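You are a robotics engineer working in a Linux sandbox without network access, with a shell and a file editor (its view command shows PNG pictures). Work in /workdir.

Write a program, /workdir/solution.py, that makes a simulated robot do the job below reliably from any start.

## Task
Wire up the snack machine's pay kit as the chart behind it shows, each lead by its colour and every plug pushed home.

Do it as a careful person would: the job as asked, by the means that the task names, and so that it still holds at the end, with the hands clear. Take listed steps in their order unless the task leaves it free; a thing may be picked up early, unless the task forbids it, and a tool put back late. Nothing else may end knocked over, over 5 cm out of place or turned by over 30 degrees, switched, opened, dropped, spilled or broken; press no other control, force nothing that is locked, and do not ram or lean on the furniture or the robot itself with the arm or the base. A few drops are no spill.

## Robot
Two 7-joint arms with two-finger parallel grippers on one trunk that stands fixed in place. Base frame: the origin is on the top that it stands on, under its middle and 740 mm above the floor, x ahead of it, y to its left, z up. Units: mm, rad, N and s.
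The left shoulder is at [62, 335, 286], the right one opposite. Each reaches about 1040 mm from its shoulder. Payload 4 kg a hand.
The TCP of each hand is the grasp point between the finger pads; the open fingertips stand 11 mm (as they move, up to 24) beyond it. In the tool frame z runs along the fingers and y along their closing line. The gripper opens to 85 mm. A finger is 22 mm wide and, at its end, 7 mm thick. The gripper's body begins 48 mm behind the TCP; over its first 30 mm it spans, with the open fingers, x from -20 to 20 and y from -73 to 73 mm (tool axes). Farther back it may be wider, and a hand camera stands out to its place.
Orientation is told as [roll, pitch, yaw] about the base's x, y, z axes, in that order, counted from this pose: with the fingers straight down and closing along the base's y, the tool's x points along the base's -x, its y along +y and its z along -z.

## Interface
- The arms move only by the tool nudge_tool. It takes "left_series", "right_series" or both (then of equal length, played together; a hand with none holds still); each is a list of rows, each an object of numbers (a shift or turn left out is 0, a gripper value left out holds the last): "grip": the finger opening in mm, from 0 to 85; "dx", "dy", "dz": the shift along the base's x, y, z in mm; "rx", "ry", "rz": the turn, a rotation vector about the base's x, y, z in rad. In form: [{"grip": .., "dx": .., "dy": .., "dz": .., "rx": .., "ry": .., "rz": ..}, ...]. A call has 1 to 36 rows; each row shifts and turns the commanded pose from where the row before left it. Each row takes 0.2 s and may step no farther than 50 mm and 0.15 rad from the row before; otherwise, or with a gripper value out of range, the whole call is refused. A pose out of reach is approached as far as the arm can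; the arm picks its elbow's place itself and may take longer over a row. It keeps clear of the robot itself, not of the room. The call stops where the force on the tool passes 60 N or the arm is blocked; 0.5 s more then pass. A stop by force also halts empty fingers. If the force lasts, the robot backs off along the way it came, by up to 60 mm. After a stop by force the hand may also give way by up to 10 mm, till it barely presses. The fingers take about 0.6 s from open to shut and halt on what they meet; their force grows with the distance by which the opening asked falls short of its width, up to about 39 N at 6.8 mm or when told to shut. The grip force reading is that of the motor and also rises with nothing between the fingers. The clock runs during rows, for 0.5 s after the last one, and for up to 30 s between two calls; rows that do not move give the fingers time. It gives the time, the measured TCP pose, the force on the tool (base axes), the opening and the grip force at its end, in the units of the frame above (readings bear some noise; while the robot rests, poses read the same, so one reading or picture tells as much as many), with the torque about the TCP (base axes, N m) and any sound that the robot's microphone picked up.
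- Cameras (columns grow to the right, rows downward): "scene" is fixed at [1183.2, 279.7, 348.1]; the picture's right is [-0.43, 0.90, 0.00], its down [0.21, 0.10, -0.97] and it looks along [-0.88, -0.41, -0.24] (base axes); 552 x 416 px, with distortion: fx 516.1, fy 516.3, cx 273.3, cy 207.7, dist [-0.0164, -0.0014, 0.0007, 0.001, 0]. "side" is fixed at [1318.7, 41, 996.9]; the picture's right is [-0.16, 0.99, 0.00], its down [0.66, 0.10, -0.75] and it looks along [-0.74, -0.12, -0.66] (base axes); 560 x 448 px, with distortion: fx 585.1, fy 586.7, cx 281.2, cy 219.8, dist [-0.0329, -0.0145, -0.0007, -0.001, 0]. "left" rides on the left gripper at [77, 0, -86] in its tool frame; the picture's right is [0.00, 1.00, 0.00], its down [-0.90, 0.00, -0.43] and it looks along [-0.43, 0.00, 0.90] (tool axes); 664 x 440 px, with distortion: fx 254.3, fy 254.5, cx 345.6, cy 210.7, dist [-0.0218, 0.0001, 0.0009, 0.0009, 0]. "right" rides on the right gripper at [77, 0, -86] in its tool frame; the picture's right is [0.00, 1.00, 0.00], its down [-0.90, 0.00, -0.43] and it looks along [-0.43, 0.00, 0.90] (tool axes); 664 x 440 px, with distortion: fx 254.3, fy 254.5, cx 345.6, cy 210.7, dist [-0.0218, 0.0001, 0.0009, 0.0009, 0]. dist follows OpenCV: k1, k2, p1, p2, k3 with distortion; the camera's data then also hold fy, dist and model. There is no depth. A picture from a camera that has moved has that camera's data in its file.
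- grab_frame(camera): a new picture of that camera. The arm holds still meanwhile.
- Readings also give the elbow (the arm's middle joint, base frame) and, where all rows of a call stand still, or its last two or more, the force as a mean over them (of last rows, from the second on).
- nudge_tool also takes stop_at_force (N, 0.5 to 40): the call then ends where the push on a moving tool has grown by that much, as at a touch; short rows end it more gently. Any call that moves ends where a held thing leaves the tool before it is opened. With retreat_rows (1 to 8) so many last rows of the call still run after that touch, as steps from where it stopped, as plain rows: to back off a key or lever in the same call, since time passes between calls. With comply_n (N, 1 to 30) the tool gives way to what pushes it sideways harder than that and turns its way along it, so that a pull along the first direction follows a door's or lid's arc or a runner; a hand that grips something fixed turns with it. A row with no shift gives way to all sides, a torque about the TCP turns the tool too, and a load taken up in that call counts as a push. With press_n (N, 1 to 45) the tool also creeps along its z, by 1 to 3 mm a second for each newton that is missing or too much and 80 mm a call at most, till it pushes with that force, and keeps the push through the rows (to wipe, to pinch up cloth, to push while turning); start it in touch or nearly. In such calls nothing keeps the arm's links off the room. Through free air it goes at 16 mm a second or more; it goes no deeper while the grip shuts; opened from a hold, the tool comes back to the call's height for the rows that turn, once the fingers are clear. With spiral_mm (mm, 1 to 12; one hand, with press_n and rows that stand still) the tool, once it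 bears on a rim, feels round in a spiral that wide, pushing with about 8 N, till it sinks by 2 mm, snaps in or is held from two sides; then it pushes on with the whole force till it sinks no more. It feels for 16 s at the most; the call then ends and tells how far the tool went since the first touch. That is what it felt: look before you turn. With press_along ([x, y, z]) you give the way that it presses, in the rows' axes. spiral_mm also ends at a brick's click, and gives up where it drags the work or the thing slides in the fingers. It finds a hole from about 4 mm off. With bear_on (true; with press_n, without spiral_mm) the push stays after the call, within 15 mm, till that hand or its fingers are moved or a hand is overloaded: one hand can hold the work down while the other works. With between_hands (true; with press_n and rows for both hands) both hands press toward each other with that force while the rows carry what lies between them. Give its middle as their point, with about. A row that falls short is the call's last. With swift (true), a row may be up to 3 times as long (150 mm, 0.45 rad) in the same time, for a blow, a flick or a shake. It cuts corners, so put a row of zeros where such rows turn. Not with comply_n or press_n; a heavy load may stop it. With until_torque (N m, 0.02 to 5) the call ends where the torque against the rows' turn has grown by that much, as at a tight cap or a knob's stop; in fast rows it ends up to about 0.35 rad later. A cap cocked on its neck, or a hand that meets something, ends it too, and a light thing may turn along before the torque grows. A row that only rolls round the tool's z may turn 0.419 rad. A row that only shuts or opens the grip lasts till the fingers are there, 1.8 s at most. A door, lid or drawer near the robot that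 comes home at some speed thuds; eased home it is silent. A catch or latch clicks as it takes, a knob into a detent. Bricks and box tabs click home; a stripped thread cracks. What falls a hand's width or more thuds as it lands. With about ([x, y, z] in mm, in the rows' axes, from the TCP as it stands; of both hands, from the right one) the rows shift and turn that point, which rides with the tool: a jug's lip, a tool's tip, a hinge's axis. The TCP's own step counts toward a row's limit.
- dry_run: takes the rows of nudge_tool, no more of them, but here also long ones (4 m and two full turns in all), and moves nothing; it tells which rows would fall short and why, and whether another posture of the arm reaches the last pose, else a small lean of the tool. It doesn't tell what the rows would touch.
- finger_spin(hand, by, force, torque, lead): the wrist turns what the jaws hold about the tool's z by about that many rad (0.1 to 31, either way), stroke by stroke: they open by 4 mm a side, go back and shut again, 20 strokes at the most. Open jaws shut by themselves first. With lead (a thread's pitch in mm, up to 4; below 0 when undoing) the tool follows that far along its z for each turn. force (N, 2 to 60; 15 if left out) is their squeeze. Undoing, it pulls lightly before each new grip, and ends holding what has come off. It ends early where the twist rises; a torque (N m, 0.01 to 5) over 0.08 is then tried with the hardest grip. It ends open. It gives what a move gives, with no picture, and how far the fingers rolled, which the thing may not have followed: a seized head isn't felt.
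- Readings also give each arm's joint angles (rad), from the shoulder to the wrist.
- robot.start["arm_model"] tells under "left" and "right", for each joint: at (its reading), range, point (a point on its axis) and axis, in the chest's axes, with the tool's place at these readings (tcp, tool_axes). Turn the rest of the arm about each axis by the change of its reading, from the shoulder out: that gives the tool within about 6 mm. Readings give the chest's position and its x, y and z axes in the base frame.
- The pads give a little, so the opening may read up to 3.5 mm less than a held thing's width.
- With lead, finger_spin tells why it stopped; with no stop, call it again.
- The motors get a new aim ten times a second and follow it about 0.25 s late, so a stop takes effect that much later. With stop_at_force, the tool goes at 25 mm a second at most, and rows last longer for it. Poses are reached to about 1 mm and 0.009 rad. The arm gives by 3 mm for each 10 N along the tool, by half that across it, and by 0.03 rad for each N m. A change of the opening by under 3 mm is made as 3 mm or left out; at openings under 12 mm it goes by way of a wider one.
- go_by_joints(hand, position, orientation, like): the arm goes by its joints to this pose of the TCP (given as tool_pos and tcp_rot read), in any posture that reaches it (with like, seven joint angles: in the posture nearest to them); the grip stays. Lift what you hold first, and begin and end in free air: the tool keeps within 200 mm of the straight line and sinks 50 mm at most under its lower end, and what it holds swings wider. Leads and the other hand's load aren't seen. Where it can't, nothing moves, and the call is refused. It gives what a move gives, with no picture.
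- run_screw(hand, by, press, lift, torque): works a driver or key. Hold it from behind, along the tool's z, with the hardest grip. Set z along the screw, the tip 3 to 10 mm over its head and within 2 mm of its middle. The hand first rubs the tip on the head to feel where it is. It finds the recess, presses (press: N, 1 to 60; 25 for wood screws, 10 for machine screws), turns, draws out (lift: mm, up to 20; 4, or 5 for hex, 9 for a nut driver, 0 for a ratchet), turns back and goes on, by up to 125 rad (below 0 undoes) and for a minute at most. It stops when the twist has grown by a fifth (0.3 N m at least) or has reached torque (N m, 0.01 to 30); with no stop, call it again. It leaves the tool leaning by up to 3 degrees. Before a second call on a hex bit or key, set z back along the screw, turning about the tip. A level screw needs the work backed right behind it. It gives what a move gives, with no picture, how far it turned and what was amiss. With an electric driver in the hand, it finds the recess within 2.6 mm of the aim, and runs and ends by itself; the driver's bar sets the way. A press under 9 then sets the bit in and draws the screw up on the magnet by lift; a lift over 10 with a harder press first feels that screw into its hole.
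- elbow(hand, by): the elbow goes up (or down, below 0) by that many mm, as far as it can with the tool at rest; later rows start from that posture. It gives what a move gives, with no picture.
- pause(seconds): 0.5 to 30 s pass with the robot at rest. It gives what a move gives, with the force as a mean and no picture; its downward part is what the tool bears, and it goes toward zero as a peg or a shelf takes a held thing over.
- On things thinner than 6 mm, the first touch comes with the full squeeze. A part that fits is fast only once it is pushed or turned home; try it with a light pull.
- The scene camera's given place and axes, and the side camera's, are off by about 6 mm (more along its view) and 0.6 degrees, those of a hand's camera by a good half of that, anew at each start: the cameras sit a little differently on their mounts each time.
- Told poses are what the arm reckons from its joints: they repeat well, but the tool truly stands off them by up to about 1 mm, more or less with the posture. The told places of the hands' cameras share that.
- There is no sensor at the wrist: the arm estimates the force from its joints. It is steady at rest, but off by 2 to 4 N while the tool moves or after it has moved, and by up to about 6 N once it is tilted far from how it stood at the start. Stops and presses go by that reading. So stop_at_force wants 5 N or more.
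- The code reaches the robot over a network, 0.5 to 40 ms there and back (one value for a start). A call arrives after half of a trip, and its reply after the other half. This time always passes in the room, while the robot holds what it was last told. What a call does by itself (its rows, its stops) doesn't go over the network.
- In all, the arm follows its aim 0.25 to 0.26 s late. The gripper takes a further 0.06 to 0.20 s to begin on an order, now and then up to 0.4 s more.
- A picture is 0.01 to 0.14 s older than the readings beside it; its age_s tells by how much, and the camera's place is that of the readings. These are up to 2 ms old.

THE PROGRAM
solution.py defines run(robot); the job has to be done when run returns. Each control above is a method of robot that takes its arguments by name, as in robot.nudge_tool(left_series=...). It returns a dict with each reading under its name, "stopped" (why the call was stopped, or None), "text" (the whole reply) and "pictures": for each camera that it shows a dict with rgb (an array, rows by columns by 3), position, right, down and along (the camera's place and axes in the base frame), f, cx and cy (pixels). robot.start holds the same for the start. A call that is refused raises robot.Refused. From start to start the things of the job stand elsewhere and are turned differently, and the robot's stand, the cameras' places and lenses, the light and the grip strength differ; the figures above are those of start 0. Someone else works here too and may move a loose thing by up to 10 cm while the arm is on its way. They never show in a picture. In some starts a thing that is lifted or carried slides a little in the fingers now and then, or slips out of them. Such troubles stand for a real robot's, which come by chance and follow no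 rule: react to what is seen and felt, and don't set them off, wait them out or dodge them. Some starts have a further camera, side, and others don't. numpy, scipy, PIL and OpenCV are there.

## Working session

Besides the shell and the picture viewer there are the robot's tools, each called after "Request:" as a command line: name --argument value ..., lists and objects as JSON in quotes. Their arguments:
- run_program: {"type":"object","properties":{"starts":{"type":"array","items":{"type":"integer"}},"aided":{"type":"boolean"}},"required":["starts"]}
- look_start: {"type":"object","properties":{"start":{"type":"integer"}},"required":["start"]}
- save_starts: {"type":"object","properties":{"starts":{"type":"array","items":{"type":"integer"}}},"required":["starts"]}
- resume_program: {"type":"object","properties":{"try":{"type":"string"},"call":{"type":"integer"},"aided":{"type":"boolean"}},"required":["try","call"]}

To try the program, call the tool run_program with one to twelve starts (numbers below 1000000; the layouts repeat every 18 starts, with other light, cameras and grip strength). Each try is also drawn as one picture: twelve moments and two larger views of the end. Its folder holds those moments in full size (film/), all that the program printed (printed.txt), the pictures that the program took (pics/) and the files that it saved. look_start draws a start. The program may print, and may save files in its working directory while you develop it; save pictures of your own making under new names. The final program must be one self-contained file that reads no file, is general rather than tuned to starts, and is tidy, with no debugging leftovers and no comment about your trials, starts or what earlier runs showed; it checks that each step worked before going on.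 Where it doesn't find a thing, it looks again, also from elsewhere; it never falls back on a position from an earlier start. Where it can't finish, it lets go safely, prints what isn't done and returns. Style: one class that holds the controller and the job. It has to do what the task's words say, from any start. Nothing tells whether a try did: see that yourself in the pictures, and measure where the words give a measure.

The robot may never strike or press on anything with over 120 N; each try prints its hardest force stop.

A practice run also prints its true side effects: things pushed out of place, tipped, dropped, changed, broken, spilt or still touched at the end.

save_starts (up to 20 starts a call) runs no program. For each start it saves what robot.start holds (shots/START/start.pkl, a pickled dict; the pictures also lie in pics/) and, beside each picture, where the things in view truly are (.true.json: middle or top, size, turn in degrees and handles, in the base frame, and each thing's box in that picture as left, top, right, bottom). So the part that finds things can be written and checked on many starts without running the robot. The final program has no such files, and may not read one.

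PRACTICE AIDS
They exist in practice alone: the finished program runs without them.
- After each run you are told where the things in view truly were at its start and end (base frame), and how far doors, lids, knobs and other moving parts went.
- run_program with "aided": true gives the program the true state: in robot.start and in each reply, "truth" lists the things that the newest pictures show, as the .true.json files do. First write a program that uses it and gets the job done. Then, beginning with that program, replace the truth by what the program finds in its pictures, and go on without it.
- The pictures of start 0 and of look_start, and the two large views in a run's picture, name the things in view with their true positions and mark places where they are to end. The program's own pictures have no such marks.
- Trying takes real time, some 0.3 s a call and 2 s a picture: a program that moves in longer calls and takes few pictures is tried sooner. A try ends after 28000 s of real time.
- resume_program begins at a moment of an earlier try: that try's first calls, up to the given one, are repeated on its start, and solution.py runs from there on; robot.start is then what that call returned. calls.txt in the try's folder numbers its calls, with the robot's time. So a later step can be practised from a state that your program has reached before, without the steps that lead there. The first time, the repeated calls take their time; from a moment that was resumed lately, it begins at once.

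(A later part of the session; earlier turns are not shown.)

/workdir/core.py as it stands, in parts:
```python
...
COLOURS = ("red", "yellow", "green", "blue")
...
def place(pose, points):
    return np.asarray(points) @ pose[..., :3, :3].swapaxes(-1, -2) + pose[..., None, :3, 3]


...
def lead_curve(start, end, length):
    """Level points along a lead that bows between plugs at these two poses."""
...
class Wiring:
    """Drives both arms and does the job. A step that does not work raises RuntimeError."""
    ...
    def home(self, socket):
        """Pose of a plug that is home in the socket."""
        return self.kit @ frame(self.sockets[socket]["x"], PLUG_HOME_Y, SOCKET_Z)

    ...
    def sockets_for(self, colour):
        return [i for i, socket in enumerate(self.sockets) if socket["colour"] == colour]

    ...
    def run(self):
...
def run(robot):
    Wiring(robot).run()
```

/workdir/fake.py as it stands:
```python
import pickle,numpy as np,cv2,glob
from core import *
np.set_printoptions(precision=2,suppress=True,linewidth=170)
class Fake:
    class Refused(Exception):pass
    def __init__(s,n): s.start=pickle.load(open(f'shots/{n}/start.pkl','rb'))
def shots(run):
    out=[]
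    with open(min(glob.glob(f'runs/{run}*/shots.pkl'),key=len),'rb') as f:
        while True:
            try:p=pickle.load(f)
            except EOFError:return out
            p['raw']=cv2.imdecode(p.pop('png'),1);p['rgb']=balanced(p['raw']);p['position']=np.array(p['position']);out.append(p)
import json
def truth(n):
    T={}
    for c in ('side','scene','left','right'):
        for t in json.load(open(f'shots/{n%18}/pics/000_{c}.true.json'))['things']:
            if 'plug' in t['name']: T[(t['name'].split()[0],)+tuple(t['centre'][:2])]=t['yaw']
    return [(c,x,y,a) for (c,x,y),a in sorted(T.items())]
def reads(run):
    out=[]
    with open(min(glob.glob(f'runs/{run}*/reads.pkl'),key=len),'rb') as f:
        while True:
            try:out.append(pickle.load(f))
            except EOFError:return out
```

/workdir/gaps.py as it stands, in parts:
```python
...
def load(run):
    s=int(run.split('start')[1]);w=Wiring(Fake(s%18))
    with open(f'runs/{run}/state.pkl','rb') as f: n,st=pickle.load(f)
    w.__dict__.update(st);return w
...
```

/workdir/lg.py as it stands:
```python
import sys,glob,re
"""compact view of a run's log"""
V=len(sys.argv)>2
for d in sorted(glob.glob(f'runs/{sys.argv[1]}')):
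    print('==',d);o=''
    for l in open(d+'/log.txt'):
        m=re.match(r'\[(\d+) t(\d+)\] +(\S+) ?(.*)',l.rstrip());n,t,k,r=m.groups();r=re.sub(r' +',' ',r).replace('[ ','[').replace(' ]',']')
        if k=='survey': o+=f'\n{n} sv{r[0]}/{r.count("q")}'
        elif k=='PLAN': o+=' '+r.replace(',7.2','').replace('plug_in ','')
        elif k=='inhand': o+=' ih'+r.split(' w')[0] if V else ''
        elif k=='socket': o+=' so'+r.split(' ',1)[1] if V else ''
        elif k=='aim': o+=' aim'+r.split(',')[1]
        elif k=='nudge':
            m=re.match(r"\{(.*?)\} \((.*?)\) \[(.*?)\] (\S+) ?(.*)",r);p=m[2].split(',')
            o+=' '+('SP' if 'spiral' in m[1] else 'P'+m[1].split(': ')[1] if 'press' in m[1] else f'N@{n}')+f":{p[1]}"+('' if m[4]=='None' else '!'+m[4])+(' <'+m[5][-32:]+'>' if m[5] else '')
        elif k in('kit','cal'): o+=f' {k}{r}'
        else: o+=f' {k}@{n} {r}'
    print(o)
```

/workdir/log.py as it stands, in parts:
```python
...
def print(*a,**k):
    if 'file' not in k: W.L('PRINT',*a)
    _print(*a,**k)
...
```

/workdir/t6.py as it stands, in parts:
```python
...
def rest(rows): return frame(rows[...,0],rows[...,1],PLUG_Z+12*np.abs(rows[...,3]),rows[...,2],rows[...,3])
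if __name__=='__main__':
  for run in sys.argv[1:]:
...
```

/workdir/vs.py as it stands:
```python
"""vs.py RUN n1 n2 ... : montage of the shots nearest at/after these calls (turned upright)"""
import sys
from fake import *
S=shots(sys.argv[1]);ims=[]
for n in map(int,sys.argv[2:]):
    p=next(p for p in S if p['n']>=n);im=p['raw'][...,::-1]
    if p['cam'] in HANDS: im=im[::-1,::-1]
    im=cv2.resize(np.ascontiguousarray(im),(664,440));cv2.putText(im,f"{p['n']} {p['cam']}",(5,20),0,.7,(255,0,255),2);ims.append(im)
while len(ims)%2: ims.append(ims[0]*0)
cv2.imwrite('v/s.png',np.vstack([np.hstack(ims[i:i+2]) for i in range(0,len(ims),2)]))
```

```bash
cd /workdir && cp core.py core_025.py && python3 lg.py '025_start9' | cut -c1-420; python3 lg.py '025_start14' | cut -c1-330; python3 lg.py '025_start1' | cut -c1-330
```

```text
== runs/025_start9
 kit[317.02 41.11 45.21] kit[315.54 31.45 44.93] calleft [2.29 -2.02 -0.24] calright [-2.73 1.09 -2.19] kit[310.99 35.31 44.98]
57 sv2/8 yellow (-322.8,-62.9,8) -> -310 relocate right [50 0 4 3] m22 spot(-270.0,-48.0,0) h0.0/0.0 4s
79 sv2/8 yellow (-270.0,-46.4,-3) -> -310 left [3. 0. 8. 6.] m-5 h0.0/0.0 0s travel@87 left off 0.031 gap 20 travel@93 left off 0.005 gap 13 aim-13.3 P10:-18.3 P16:-17.1 P22:-12.7!snap P3:-12.7
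113 sv2/7 blue (324.0,-177.2,-13) -> 310 left [3. 0. 8. 6.] m0 h0.0/0.0 0s travel@119 left off 0.073 gap 17 aim-12.8 P10:-18.2 P16:-17.0 P22:-12.7!snap P3:-12.7
144 sv1/6 red (-212.7,-111.1,31) -> -190 left [3. 0. 8. 6.] m-10 h0.0/0.0 0s travel@151 left off 0.029 gap 14 aim-13.2 P10:-18.0 P16:-12.7!snap P3:-12.7
179 sv1/5 green (131.4,-63.4,27) -> 190 right [20. 0. 4. 3.] m34 h0.0/0.0 0s aim-15.1 P10:-18.7 P16:-13.0!snap P3:-13.1
205 sv1/4 yellow (-45.5,-27.5,8) -> 75 relocate right [10 0 4 3] m50 spot(120.0,-48.0,0) h1.0/0.0 11s
226 sv1/4 red (-93.1,-39.5,31) -> -75 right [13. 0. 8. 4.5] m36 h0.0/0.0 0s aim-13.5 P10:-17.7 P16:-16.5 P22:-12.5!snap P3:-12.7
252 sv1/3 blue (53.3,-124.0,-17) -> 25 relocate right [0 0 4 3] m48 spot(150.0,-90.0,0) h0.9/0.0 10s
270 sv1/3 yellow (121.6,-66.1,-15) -> 75 relocate right [0 0 -2 3] m59 spot(90.0,-48.0,0) h0.0/0.0 3s N@276:-63.1 <): the force on the tool changed> RECOVER@276  PRINT@278 Setback: the right arm met something: stopped in row 3 (right hand): the force on the tool changed by as much as was asked; the commanded pose now lies on the row's line, as far along as the tool got.
281 sv1/3 yellow (123.3,-64.3,-16) -> 75 pull right None m-65 at(22.4,-222.0,24.5,11)[-49.04 -9.77 0.] h0.0/0.0 11s
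297 sv1/3 yellow (106.0,-92.0,-31) -> 75 pull right None m-63 at(6.7,-224.9,26.5,-152)[-46.35 18.74 0.] h0.0/0.0 12s
311 sv1/3 green (-4.4,-118.3,28) -> -25 right [13. 0. 8. 4.5] m36 h0.0/0.0 0s aim-13.6 P10:-17.7 P16:-16.5 P22:-12.2!snap P3:-12.5
338 sv1/2 blue (116.1,-93.5,-64) -> 25 pull right None m-120 at(32.2,-234.2,24.5,-41)[48.01 -13.95 0.] h0.0/0.0 COV 10s
352 sv1/2 blue (113.8,-93.4,-57) -> 25 pull right None m-99 at(68.4,-254.0,24.5,-36)[40.62 -29.16 0.] h0.0/0.0 COV 10s
368 sv1/2 blue (105.0,-103.8,-51) -> 25 pull right None m-94 at(68.8,-245.6,24.5,109)[49.89 3.26 0.] h0.0/0.0 COV 8s
384 sv1/2 yellow (84.1,-100.3,-4) -> 75 pull right None m-62 at(39.2,-225.2,26.5,-131)[-49.99 1.13 0.] h0.4/0.0 10s
397 sv1/2 yellow (76.5,-112.8,-14) -> 75 pull right None m-58 at(-6.4,-244.0,24.5,28)[-46.35 18.74 0.] h0.3/0.0 11s
413 sv1/2 blue (98.8,-114.7,-56) -> 25 pull right None m-130 at(47.4,-153.2,24.5,55)[-75.37 26.81 0.] h0.7/0.0 COV 9s N@423:-132.4 <): the force on the tool changed> RECOVER@423  PRINT@425 Setback: the right arm met something: stopped in row 3 (right hand): the force on the tool changed by as much as was asked; the commanded pose now lies on the row's line, as far along as the tool got.
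438 sv2/2 blue (52.9,-91.5,-56) -> 25 relocate right [-20 0 -2 3] m19 spot(210.0,-120.0,0) h1.0/0.0 2s
456 sv1/2 yellow (81.3,-91.3,159) -> 75 pull right None m-65 at(20.0,-226.2,26.5,-120)[35.09 -35.61 0.] h0.0/0.0 COV 10s
470 sv1/2 yellow (82.9,-118.2,-11) -> 75 right [20. 0. 4. 3.] m33 h0.0/0.0 0s aim-15.3 P10:-18.0 P16:-16.9 P22:-14.7!snap P3:-15.6
495 sv1/1 NOPLAN@495  PRINT@495 Setback: no loose plug is seen within reach.
498 sv1/1 NOPLAN@498  PRINT@498 Setback: no loose plug is seen within reach. seated@510 0.94/-1.8 0.97/-2.4 0.98/-1.9 0.98/0.8 0.98/-1.8 0.88/0.9 0.30/-5.4 0.85/-1.3
516 sv1/1 NOPLAN@516  PRINT@516 Setback: no loose plug is seen within reach.
519 sv1/1 NOPLAN@519  PRINT@519 Setback: no loose plug is seen within reach.
521 sv1/1 NOPLAN@521  PRINT@521 Setback: no loose plug is seen within reach. seated@533 0.94/-1.8 0.97/-2.1 0.97/-2.0 0.98/0.7 0.99/-1.7 0.88/0.9 0.29/-5.4 0.86/-1.3
539 sv1/1 NOPLAN@539  PRINT@539 Setback: no loose plug is seen within reach.
542 sv1/1 NOPLAN@542  PRINT@542 Setback: no loose plug is seen within reach.
545 sv1/1 NOPLAN@545  PRINT@545 Setback: no loose plug is seen within reach. seated@557 0.93/-1.9 0.97/-2.2 0.97/-2.2 0.98/1.3 0.99/-1.8 0.88/1.2 0.32/-6.1 0.87/-0.8
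566 sv2/1 NOPLAN@566  PRINT@566 Setback: no loose plug is seen within reach.
567 sv1/1 NOPLAN@567  PRINT@567 Setback: no loose plug is seen within reach. PRINT@570 Not done: no plug is home in CARD.
== runs/025_start14
 kit[326.11 45.91 46.26] kit[317.15 37.06 44.4] calleft [1.92 0.68 4.48] calright [-1.08 3.34 -7.85] kit[310.64 36.1 45.01]
47 sv2/8 yellow (-290.3,-134.8,-0) -> -310 relocate right [30 0 4 3] m40 spot(-210.0,-48.0,0) h0.0/0.0 4s
70 sv2/8 yellow (-207.5,-47.6,-7) -> -310 left [3. 0. 8. 6.] m-5 h0.0/0.0 0s travel@86 left off 0.007 gap 13 aim-13.6 P10:-18.6 P16:-13.1!snap P3:-13.1
106 sv2/7 blue (345.8,-104.1,-3) -> 310 left [10. 0. 8. 5.] m25 h0.0/0.0 0s aim-13.9 P10:-18.2 P16:-13.2!snap P3:-13.2
137 sv2/6 green (213.4,-145.7,25) -> 190 right [16. 0. 4. 3.8] m18 h0.0/0.0 0s aim-14.9 P10:-19.1 P16:-17.6 P22:-13.3!snap P3:-13.3
165 sv2/5 red (0.0,-36.1,11) -> -75 right [13. 0. 8. 4.5] m36 h0.0/0.0 0s aim-14.7 P10:-19.4 P16:-18.1 P22:-13.8!snap P3:-13.9
193 sv2/4 red (-138.8,-63.0,2) -> -190 right [7. 0. 4. 5.4] m22 h0.0/0.0 0s aim-14.2 P10:-19.4 P16:-17.7 P22:-13.8!snap P3:-13.9
221 sv2/3 green (87.0,-207.4,34) -> -25 relocate right [0 0 4 3] m45 spot(120.0,-120.0,0) h1.0/0.0 6s
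237 sv1/3 blue (65.8,-87.5,-12) -> 25 right [13. 0. 8. 4.5] m37 h0.0/0.0 0s aim-13.6 P10:-20.1 P16:-17.7 P22:-13.7!snap P3:-13.7
258 sv1/2 yellow (-29.1,-122.1,-37) -> 75 pull right None m-43 at(-70.0,-215.5,24.5,-96)[34.76 -35.94 0.] h0.0/0.0 COV 7s
274 sv1/2 yellow (-74.9,-150.1,14) -> 75 pull right None m-39 at(-62.0,-215.3,24.5,102)[70.83 -37.19 0.] h0.0/0.0 COV 6s N@284:-237.5 <): the force on the tool changed> RECOVER@284  PRINT@286 Setback: the right arm met something: stopped in row 4 (right hand): the force on the tool changed by as much as was asked; the commanded 
297 sv3/2 yellow (-67.6,-165.7,24) -> 75 pull right None m-44 at(-46.0,-227.7,24.5,102)[70.91 -37.03 0.] h0.0/0.0 COV 6s N@308:-238.0 <): the force on the tool changed> RECOVER@308  PRINT@310 Setback: the right arm met something: stopped in row 2 (right hand): the force on the tool changed by as much as was asked; the commanded 
321 sv1/2 yellow (-60.0,-165.5,19) -> 75 right [10. 0. 8. 5.] m36 h0.0/0.0 0s aim-14.0 P10:-19.0 P16:-17.3 P22:-13.2!snap P3:-13.4
345 sv1/1 green (119.6,-115.4,-0) -> -25 right [10. 0. 8. 5.] m35 h0.0/0.0 0s aim-13.7 P10:-18.6 P16:-17.2 P22:-12.8!snap P3:-12.9 seated@376 0.81/-0.9 0.82/0.2 0.89/-1.2 0.92/-0.4 0.91/-0.7 0.82/-0.3 0.92/-0.5 0.78/-0.2 PRINT@379 All eight plugs are home.
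== runs/025_start1
 kit[313.89 49.09 44.64] kit[311.61 39.55 45.64] calleft [-3.74 2.92 9.89] calright [-0.98 -1.23 -5.85] kit[309.31 36.58 44.95]
47 sv2/8 yellow (-337.8,-90.8,-4) -> -310 relocate right [50 0 4 3] m25 spot(-210.0,-48.0,0) h0.5/0.0 4s travel@51 right off 0.005 gap 18 N@59:-47.8 <): the force on the tool changed>
67 sv2/8 yellow (-210.2,-44.6,-24) -> -310 left [3. 0. 8. 6.] m-6 h0.5/0.0 0s travel@81 left off 0.005 gap 13 aim-14.6 P10:-19.6 P16:-18.4 P22:-14.2!snap P3:-14.3
102 sv2/7 blue (314.6,-66.5,8) -> 310 left [13. 0. 8. 4.5] m26 h0.0/0.0 0s N@112:-67.9 <): the held thing left the tool;> RECOVER@112  PRINT@114 Setback: the left arm met something: stopped in row 4 (left hand): the held thing left the tool; the commanded pose is now the measured one.
123 sv2/7 blue (323.5,-53.9,-0) -> 310 left [10. 0. 8. 5.] m26 h0.0/0.0 0s aim-13.5 P10:-18.4 P16:-16.9 P22:-12.7!snap P3:-12.8
157 sv2/6 red (-269.2,-89.5,-17) -> -190 relocate left [-10 0 4 3] m51 spot(-210.0,-48.0,0) h0.0/0.0 4s
186 sv2/6 red (-211.9,-47.3,-24) -> -190 left [3. 0. 8. 6.] m7 h0.0/0.0 0s aim-14.3 P10:-19.7 P16:-17.7 P22:-13.9!snap P3:-14.0
222 sv2/5 green (229.6,-140.8,-6) -> 190 right [20. 0. 4. 3.] m32 h0.0/0.0 0s aim-14.6 P10:-19.0 P16:-17.5 P22:-13.4!snap P3:-13.5
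246 sv1/4 blue (34.9,-119.4,2) -> 25 relocate right [0 0 4 3] m57 spot(30.0,-48.0,0) h1.0/0.0 10s
265 sv1/4 green (88.9,-136.6,-3) -> -25 right [13. 0. 8. 4.5] m36 h0.0/0.0 0s aim-15.3 P10:-19.4 P16:-18.2 P22:-13.8!snap P3:-14.3
294 sv1/3 yellow (-58.9,-115.9,-6) -> 75 right [13. 0. 8. 4.5] m36 h0.0/0.0 0s aim-14.4 P10:-19.6 P16:-14.1!snap P3:-14.2
319 sv1/2 red (-105.3,-68.2,6) -> -75 right [13. 0. 8. 4.5] m36 h0.0/0.0 0s aim-14.5 P10:-18.6 P16:-13.6!snap P3:-13.6
343 sv1/1 blue (26.6,-28.0,-43) -> 25 pull right None m-36 at(-37.5,-110.6,24.5,-109)[-39.82 -113.2 0.] h0.0/0.0 10s
359 sv1/1 blue (-44.4,-124.2,-21) -> 25 pull right None m-14 at(-74.0,-230.4,26.5,90)[48.3 -12.94 0.] h0.0/0.0 COV 10s
374 sv1/1 blue (-40.9,-133.6,6) -> 25 right [13. 0. 8. 4.5] m37 h0.0/0.0 0s aim-15.0 P10:-18.8 P16:-13.6!snap P3:-13.8 seated@399 0.88/-0.9 0.91/-0.6 0.94/0.1 0.88/-1.7 0.96/-0.6 0.82/-1.8 0.90/-1.0 0.79/-2.6 PRINT@402 All eight plugs are home.
```

```bash
cd /workdir && cat top.py; python3 vs.py 025_start9 205 252 270 274 338 495
```

```text
from fake import *
kits=pickle.load(open('kits2.pkl','rb'))
C=dict(red=(0,0,220),yellow=(0,200,230),green=(0,150,0),blue=(220,60,0))
ims=[]
for s in range(18):
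    w=Wiring(Fake(s));w.set_kit(*kits[s]);p=dict(w.robot.start['pictures']['side']);p['position']=np.array(p['position'])
    xs,ys=np.arange(-420,420,2.),np.arange(20,-420,-2.)
    g=lattice(ys,xs,[3])[:,[1,0,2]];im=np.nan_to_num(sample(p['rgb'].astype(np.float32),project(p,place(w.kit,g)).reshape(len(ys),len(xs),2))).astype(np.uint8)[...,::-1].copy()
    for c,x,y,a in truth(s):
        k=relative(w.kit,frame(x,y));cv2.circle(im,(int((k[0,3]+420)/2),int((20-k[1,3])/2)),4,C[c],1)
    for (_,xx,_),c in zip(CHART_ROWS,COLOURS):
        for x in xx: cv2.line(im,((x+420)//2,0),((x+420)//2,14),C[c],3)
    cv2.putText(im,str(s),(5,210),0,.8,(255,0,255),2);ims.append(im)
cv2.imwrite('v/top.png',np.vstack([np.hstack(ims[i:i+3]) for i in range(0,18,3)]))
```

View /workdir/v/s.png

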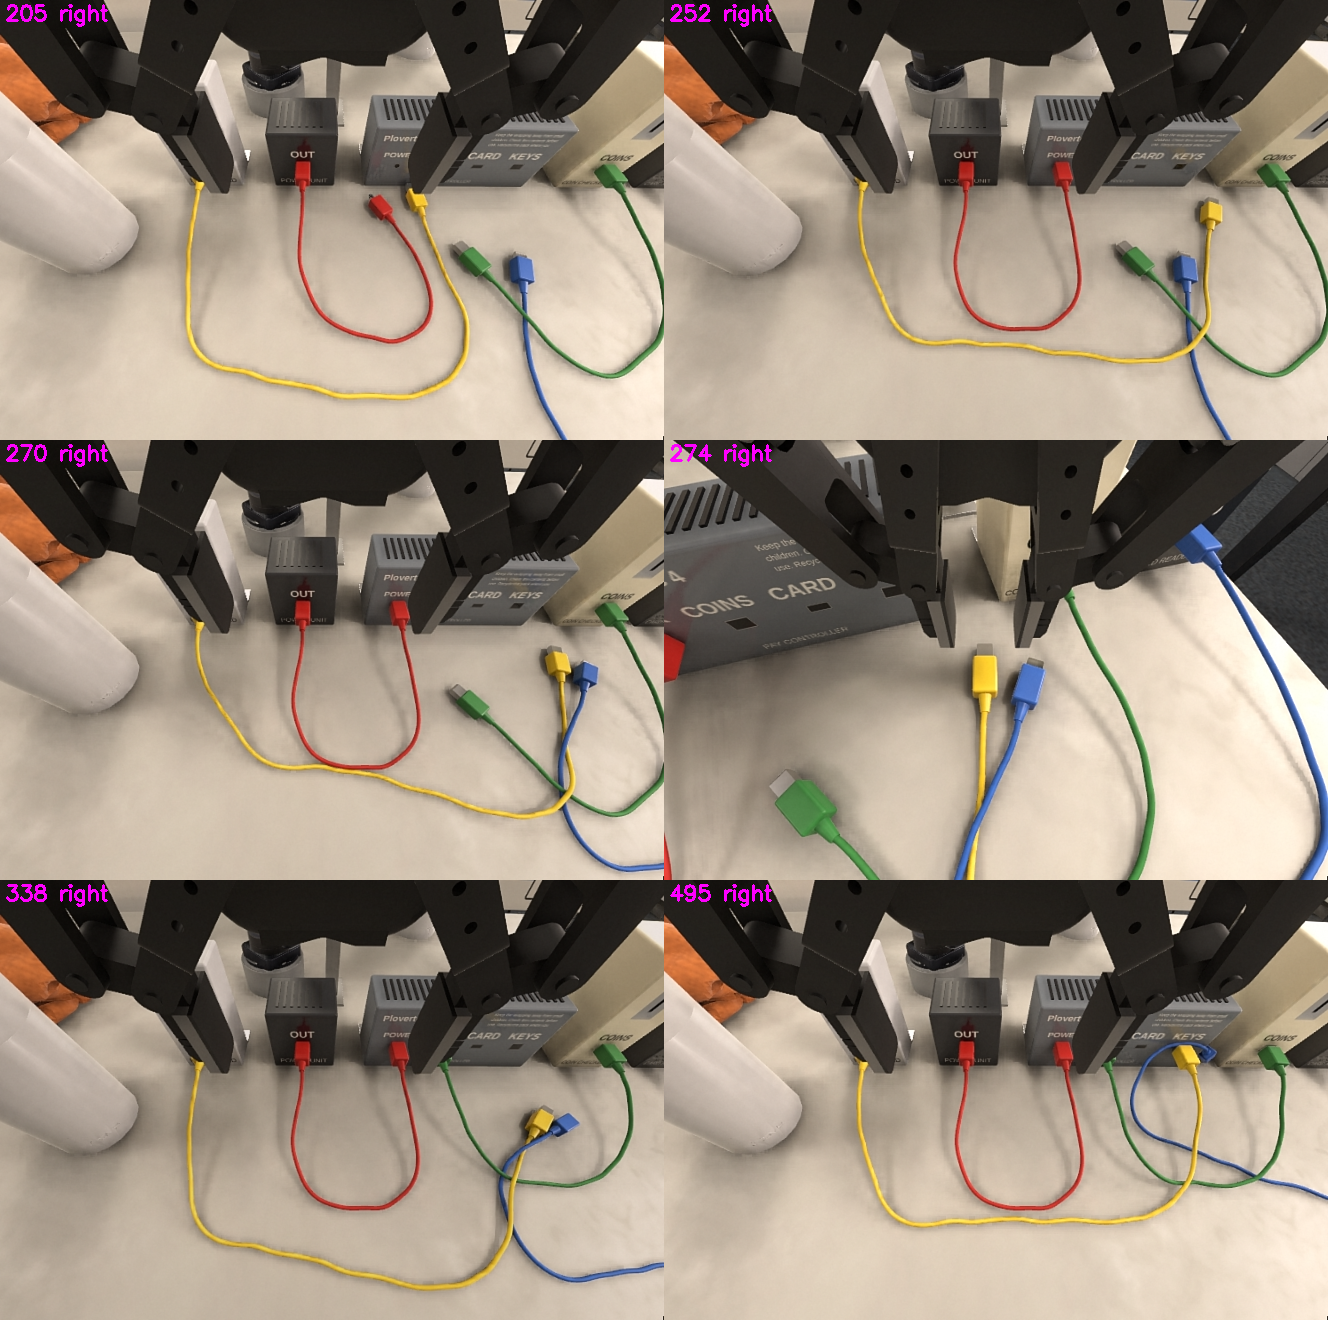

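```bash
cd /workdir && python3 top.py
```

```text
Traceback (most recent call last):
  File "/workdir/top.py", line 11, in <module>
    for (_,xx,_),c in zip(CHART_ROWS,COLOURS):
        ^^^^^^^^
ValueError: too many values to unpack (expected 3)
```

View /workdir/v/top.png

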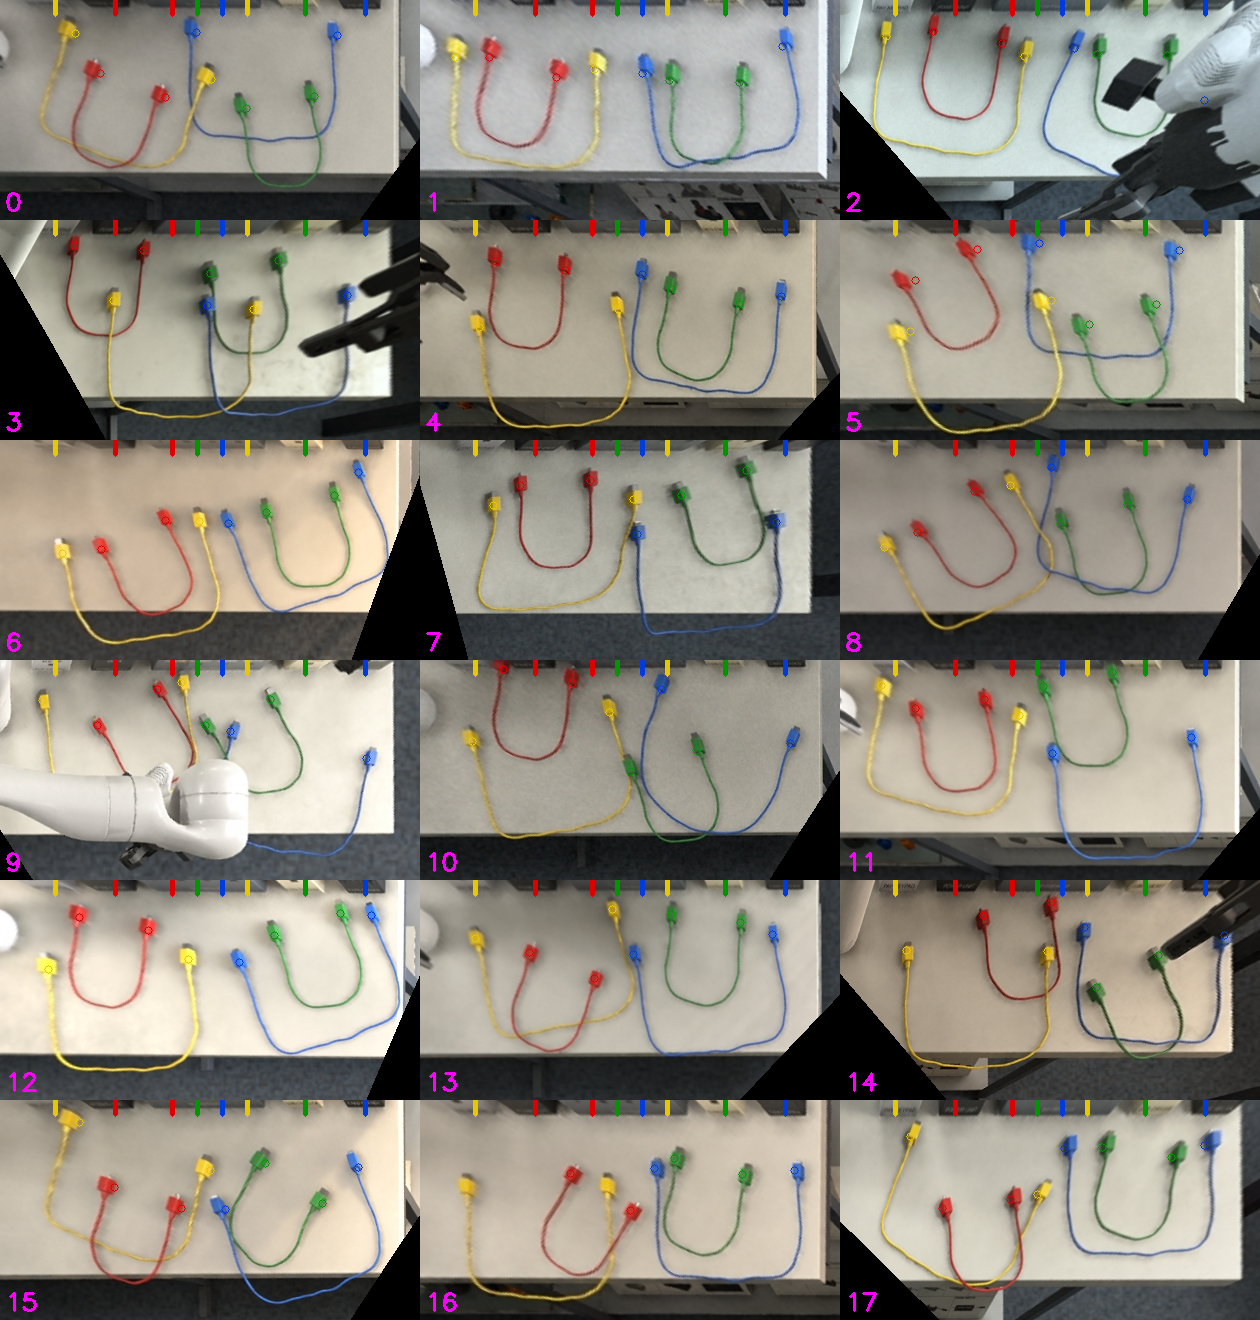

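```bash
cd /workdir && python3 - <<'EOF'
import glob,re,numpy as np
np.set_printoptions(precision=1,suppress=True,linewidth=170)
for d in sorted(glob.glob('runs/02[05]*/log.txt')+glob.glob('runs/019*/log.txt')):
    m=re.findall(r'\] seated (.*)',open(d).read())
    if m:
        v=np.array([x.split('/') for x in m[-1].split()],float);g=np.where(v[:,0]>.6,v[:,1],np.nan);print(d[5:-8].ljust(12),g-np.nanmedian(g),round(np.nanmedian(g),1),v[:,0].min())
EOF
cat > t7.py <<'EOF'
from fake import *
import sys
C=dict(red=(0,0,220),yellow=(0,190,220),green=(0,150,0),blue=(220,60,0))
def states(run):
    out=[]
    with open(f'runs/{run}/state.pkl','rb') as f:
        while True:
            try:out.append(pickle.load(f))
            except EOFError:return out
def revive(d):
    w=Wiring.__new__(Wiring);w.__dict__.update(d);w.remedies={};return w
def draw(w,tag,model=True):
    im=np.full((190,420,3),255,np.uint8);K=np.linalg.inv(w.kit)
    px=lambda p:np.c_[(p[:,0]+420)/2,(20-p[:,1])/2].astype(int)
    for c in COLOURS:
        if len(w.leads[c]):
            q=px(place(K,w.leads[c]));q=q[(q[:,1]<190)&(q[:,0]>=0)&(q[:,0]<420)];im[q[:,1],q[:,0]]=np.array(C[c])*.4+150
        so=w.sockets_for(c);E=[next((p['pose'] for p in w.loose if p['socket']==i),w.home(i)) for i in so]
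        if model: cv=lead_curve(*E,w.sockets[so[0]]['length']);cv2.polylines(im,[px(place(K,np.c_[cv,0*cv[:,0]]))],False,C[c])
        for i in so: cv2.line(im,((w.sockets[i]['x']+420)//2,0),((w.sockets[i]['x']+420)//2,8),C[c],5 if i in w.seated else 1)
    for p in w.loose: cv2.line(im,*px(place(K@p['pose'],[[0,-12,0],[0,12,0]])).tolist(),C[p['colour']],7)
    cv2.putText(im,tag,(5,180),0,.5,(255,0,255),1);cv2.rectangle(im,(0,0),(419,189),(0,0,0));return im
def sheet(ims):
    while len(ims)%3: ims.append(ims[0]*0)
    cv2.imwrite('v/s.png',np.vstack([np.hstack(ims[i:i+3]) for i in range(0,len(ims),3)]))
if __name__=='__main__':
    ims=[]
    for a in sys.argv[1:]:
        run,*r=a.split(':');S=states(run)
        for n,d in S:
            if not r or int(r[0])<=n<=int(r[1]): ims.append(draw(revive(d),f'{run[4:]} {n}'))
    sheet(ims[:21])
EOF
python3 t7.py 025_start9:179:270 025_start14:165:345 025_start1:246:345 025_start16:250:400
```

```text
Traceback (most recent call last):
  File "<stdin>", line 6, in <module>
ValueError: could not convert string to float: '{0:'
```

View /workdir/v/s.png

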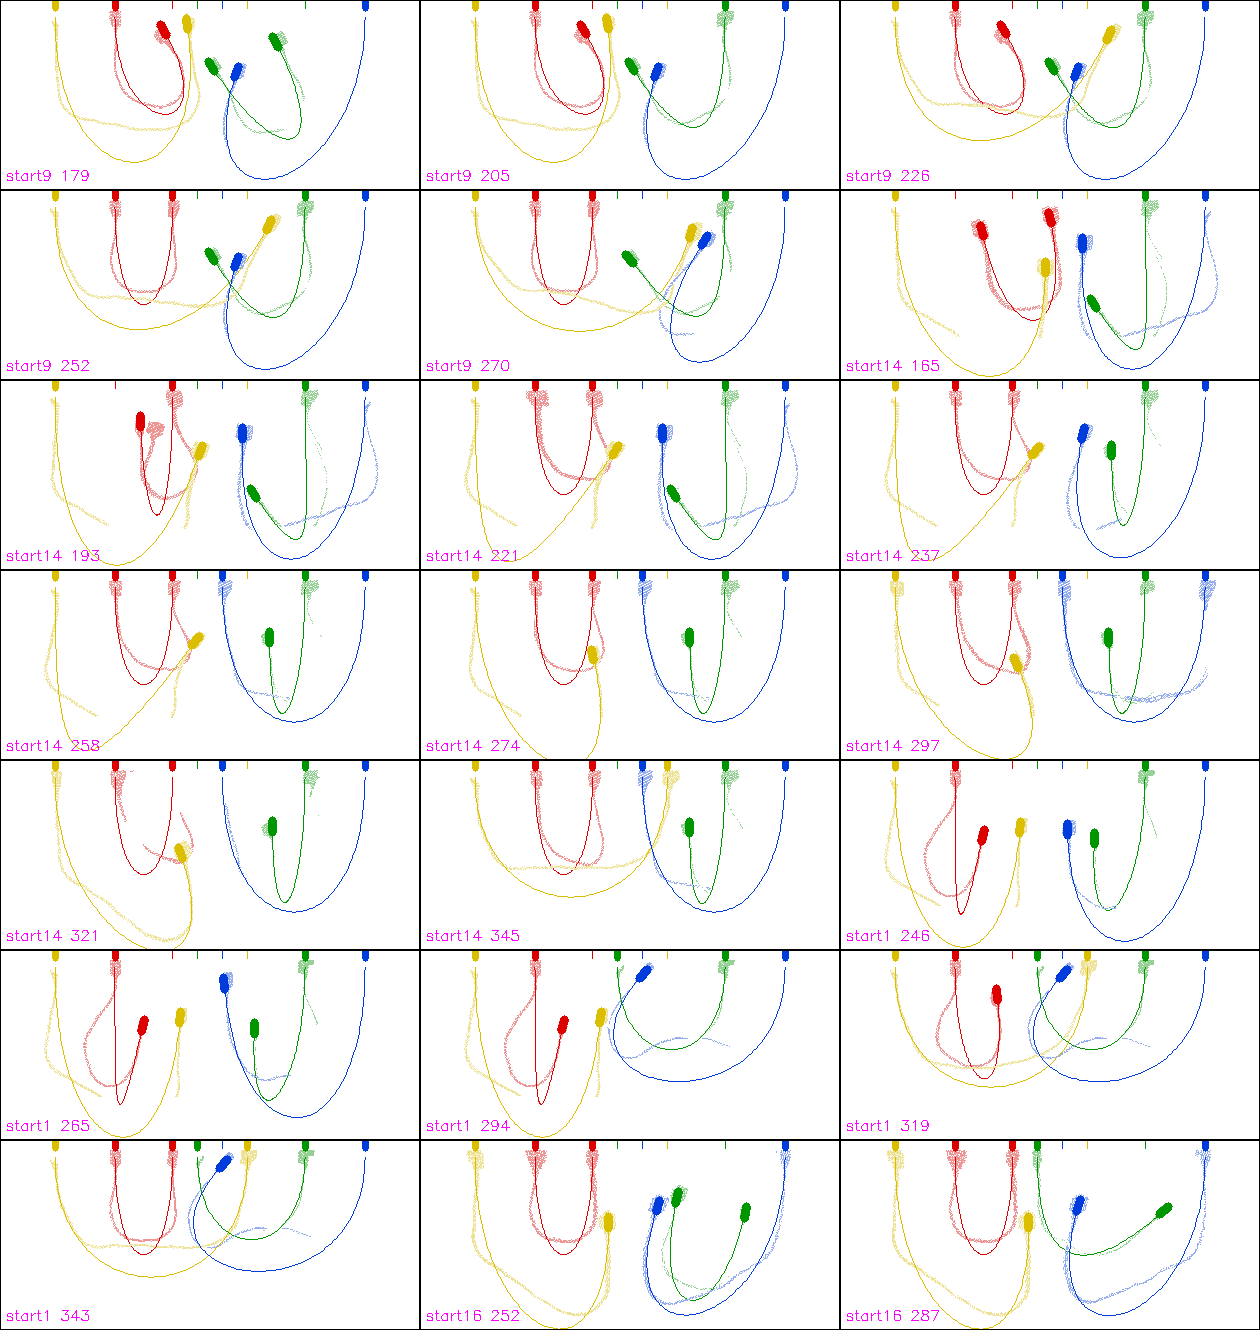

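```bash
cd /workdir && cat > t8.py <<'EOF'
from t7 import *
import re
def curve(start,end,length,n,keep):
    angle=np.linspace(0,np.pi,200)[:,None];c=np.cos(angle)
    across,out=(1-np.sign(c)*np.abs(c)**(2/n))/2,np.abs(np.sin(angle))**(2/n)
    chord=start[:2,3]+across*(end-start)[:2,3]
    back=-((1-across)*start[:2,1]+across*end[:2,1])
    curves=chord+np.arange(20,400,10)[:,None,None]*out*back
    return curves[np.abs(np.linalg.norm(np.diff(curves,axis=1),axis=2).sum(1)-length).argmin()]
def dense(c):
    s=np.r_[0,np.cumsum(np.linalg.norm(np.diff(c,axis=0),axis=1))];t=np.arange(0,s[-1],4);return np.c_[np.interp(t,s,c[:,0]),np.interp(t,s,c[:,1])]
D=[]
for run in glob.glob('runs/025*'):
    for n,d in states(run[5:]):
        w=revive(d)
        for c in COLOURS:
            so=w.sockets_for(c)
            if all(i in w.seated for i in so) and len(w.leads[c])>50: D.append((c,w.home(so[0]),w.home(so[1]),w.sockets[so[0]]['length'],w.leads[c][::5,:2]))
for c in COLOURS:
    E=[d for d in D if d[0]==c];o=f'{c} {len(E)} old {np.mean([np.median(cdist(p,dense(lead_curve(a,b,L))).min(1)) for _,a,b,L,p in E]):.1f}'
    for n in(2.5,3,4,5):
        o+=f' | n{n}'
        for dl in(-20,0,20): o+=f' {np.mean([np.mean(cdist(p,dense(curve(a,b,L+dl,n,0))).min(1)) for _,a,b,L,p in E]):.1f}'
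    print(o)
np.set_printoptions(precision=1,suppress=True,linewidth=170)
for d in sorted(glob.glob('runs/02[05]*/log.txt')):
    m=re.findall(r'\] seated (0.*)',open(d).read())
    if m:
        v=np.array([x.split('/') for x in m[-1].split()],float);g=np.where(v[:,0]>.6,v[:,1],np.nan);print(d[5:-8].ljust(12),g-np.nanmedian(g),round(np.nanmedian(g),1),v[:,0].min())
EOF
python3 t8.py
```

```text
red 74 old 8.3 | n2.5 9.0 9.5 9.6 | n3 8.6 8.9 9.6 | n4 7.7 8.3 8.9 | n5 7.5 8.2 9.0
yellow 31 old 6.8 | n2.5 10.2 12.9 15.6 | n3 9.3 12.5 15.6 | n4 6.6 12.2 15.8 | n5 8.3 10.8 13.9
green 36 old 6.8 | n2.5 7.8 7.7 9.4 | n3 7.6 7.6 8.9 | n4 8.3 8.2 8.5 | n5 9.4 8.9 8.4
blue 18 old 8.2 | n2.5 12.5 14.7 15.7 | n3 12.1 15.0 16.3 | n4 12.2 13.8 15.5 | n5 11.6 13.1 14.8
020_start1   [ 0.  -2.   0.   0.2  nan -1.3  0.4 -4.5] 1.7 0.1
020_start2   [ 0.7  0.5  1.5 -0.5  0.4 -0.8 -0.4 -1.1] -1.2 0.78
020_start3   [ 0.4 -0.4  0.1 -0.1 -0.4  0.3 -0.8  0.6] -1.2 0.78
020_start5   [ 0.3 -0.2  0.  -1.4 -0.1  1.1  0.3 -0.6] 0.6 0.73
020_start6   [-0.5 -1.4  0.8  0.1  0.  -0.1  1.2 -1.2] 0.6 0.76
020_start8   [-0.4 -0.1 -1.1  0.6  0.   0.5 -0.2  0. ] -1.0 0.83
020_start9   [ 0.5 -0.2 -0.2  0.  -0.3  0.6  nan  0.4] -0.9 0.12
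025_start1   [ 0.   0.3  1.1 -0.8  0.3 -0.9 -0.1 -1.7] -1.0 0.79
025_start10  [-1.  -1.1 -2.5  0.6 -0.1  2.1  0.1  3. ] -1.6 0.81
025_start11  [ 1.4 -0.4  1.6 -0.2 -0.2  0.2 -0.5  0.3] -1.6 0.83
025_start12  [-0.6 -0.2 -1.   0.1  0.   0.3 -0.1  1. ] -1.2 0.8
025_start13  [ 0.3  0.3 -0.3 -0.3  0.3 -0.2  0.2 -0.8] -0.6 0.82
025_start14  [-0.5  0.7 -0.8  0.  -0.2  0.2 -0.   0.2] -0.4 0.78
025_start15  [-0.1  0.1 -0.1  0.9 -0.3  0.3  1.1 -0.3] -1.7 0.82
025_start16  [-0.9 -0.4 -0.4  0.4 -0.2  0.9  0.1  0.9] -1.6 0.78
025_start17  [-0.1  0.6  1.1  0.2 -0.   0.1 -0.1 -0.2] -0.2 0.83
025_start4   [ 0.   1.   0.8  0.   0.4 -0.7  0.  -1.7] -0.5 0.77
025_start9   [-0.1 -0.4 -0.4  3.1  0.   3.   nan  1. ] -1.8 0.32
```

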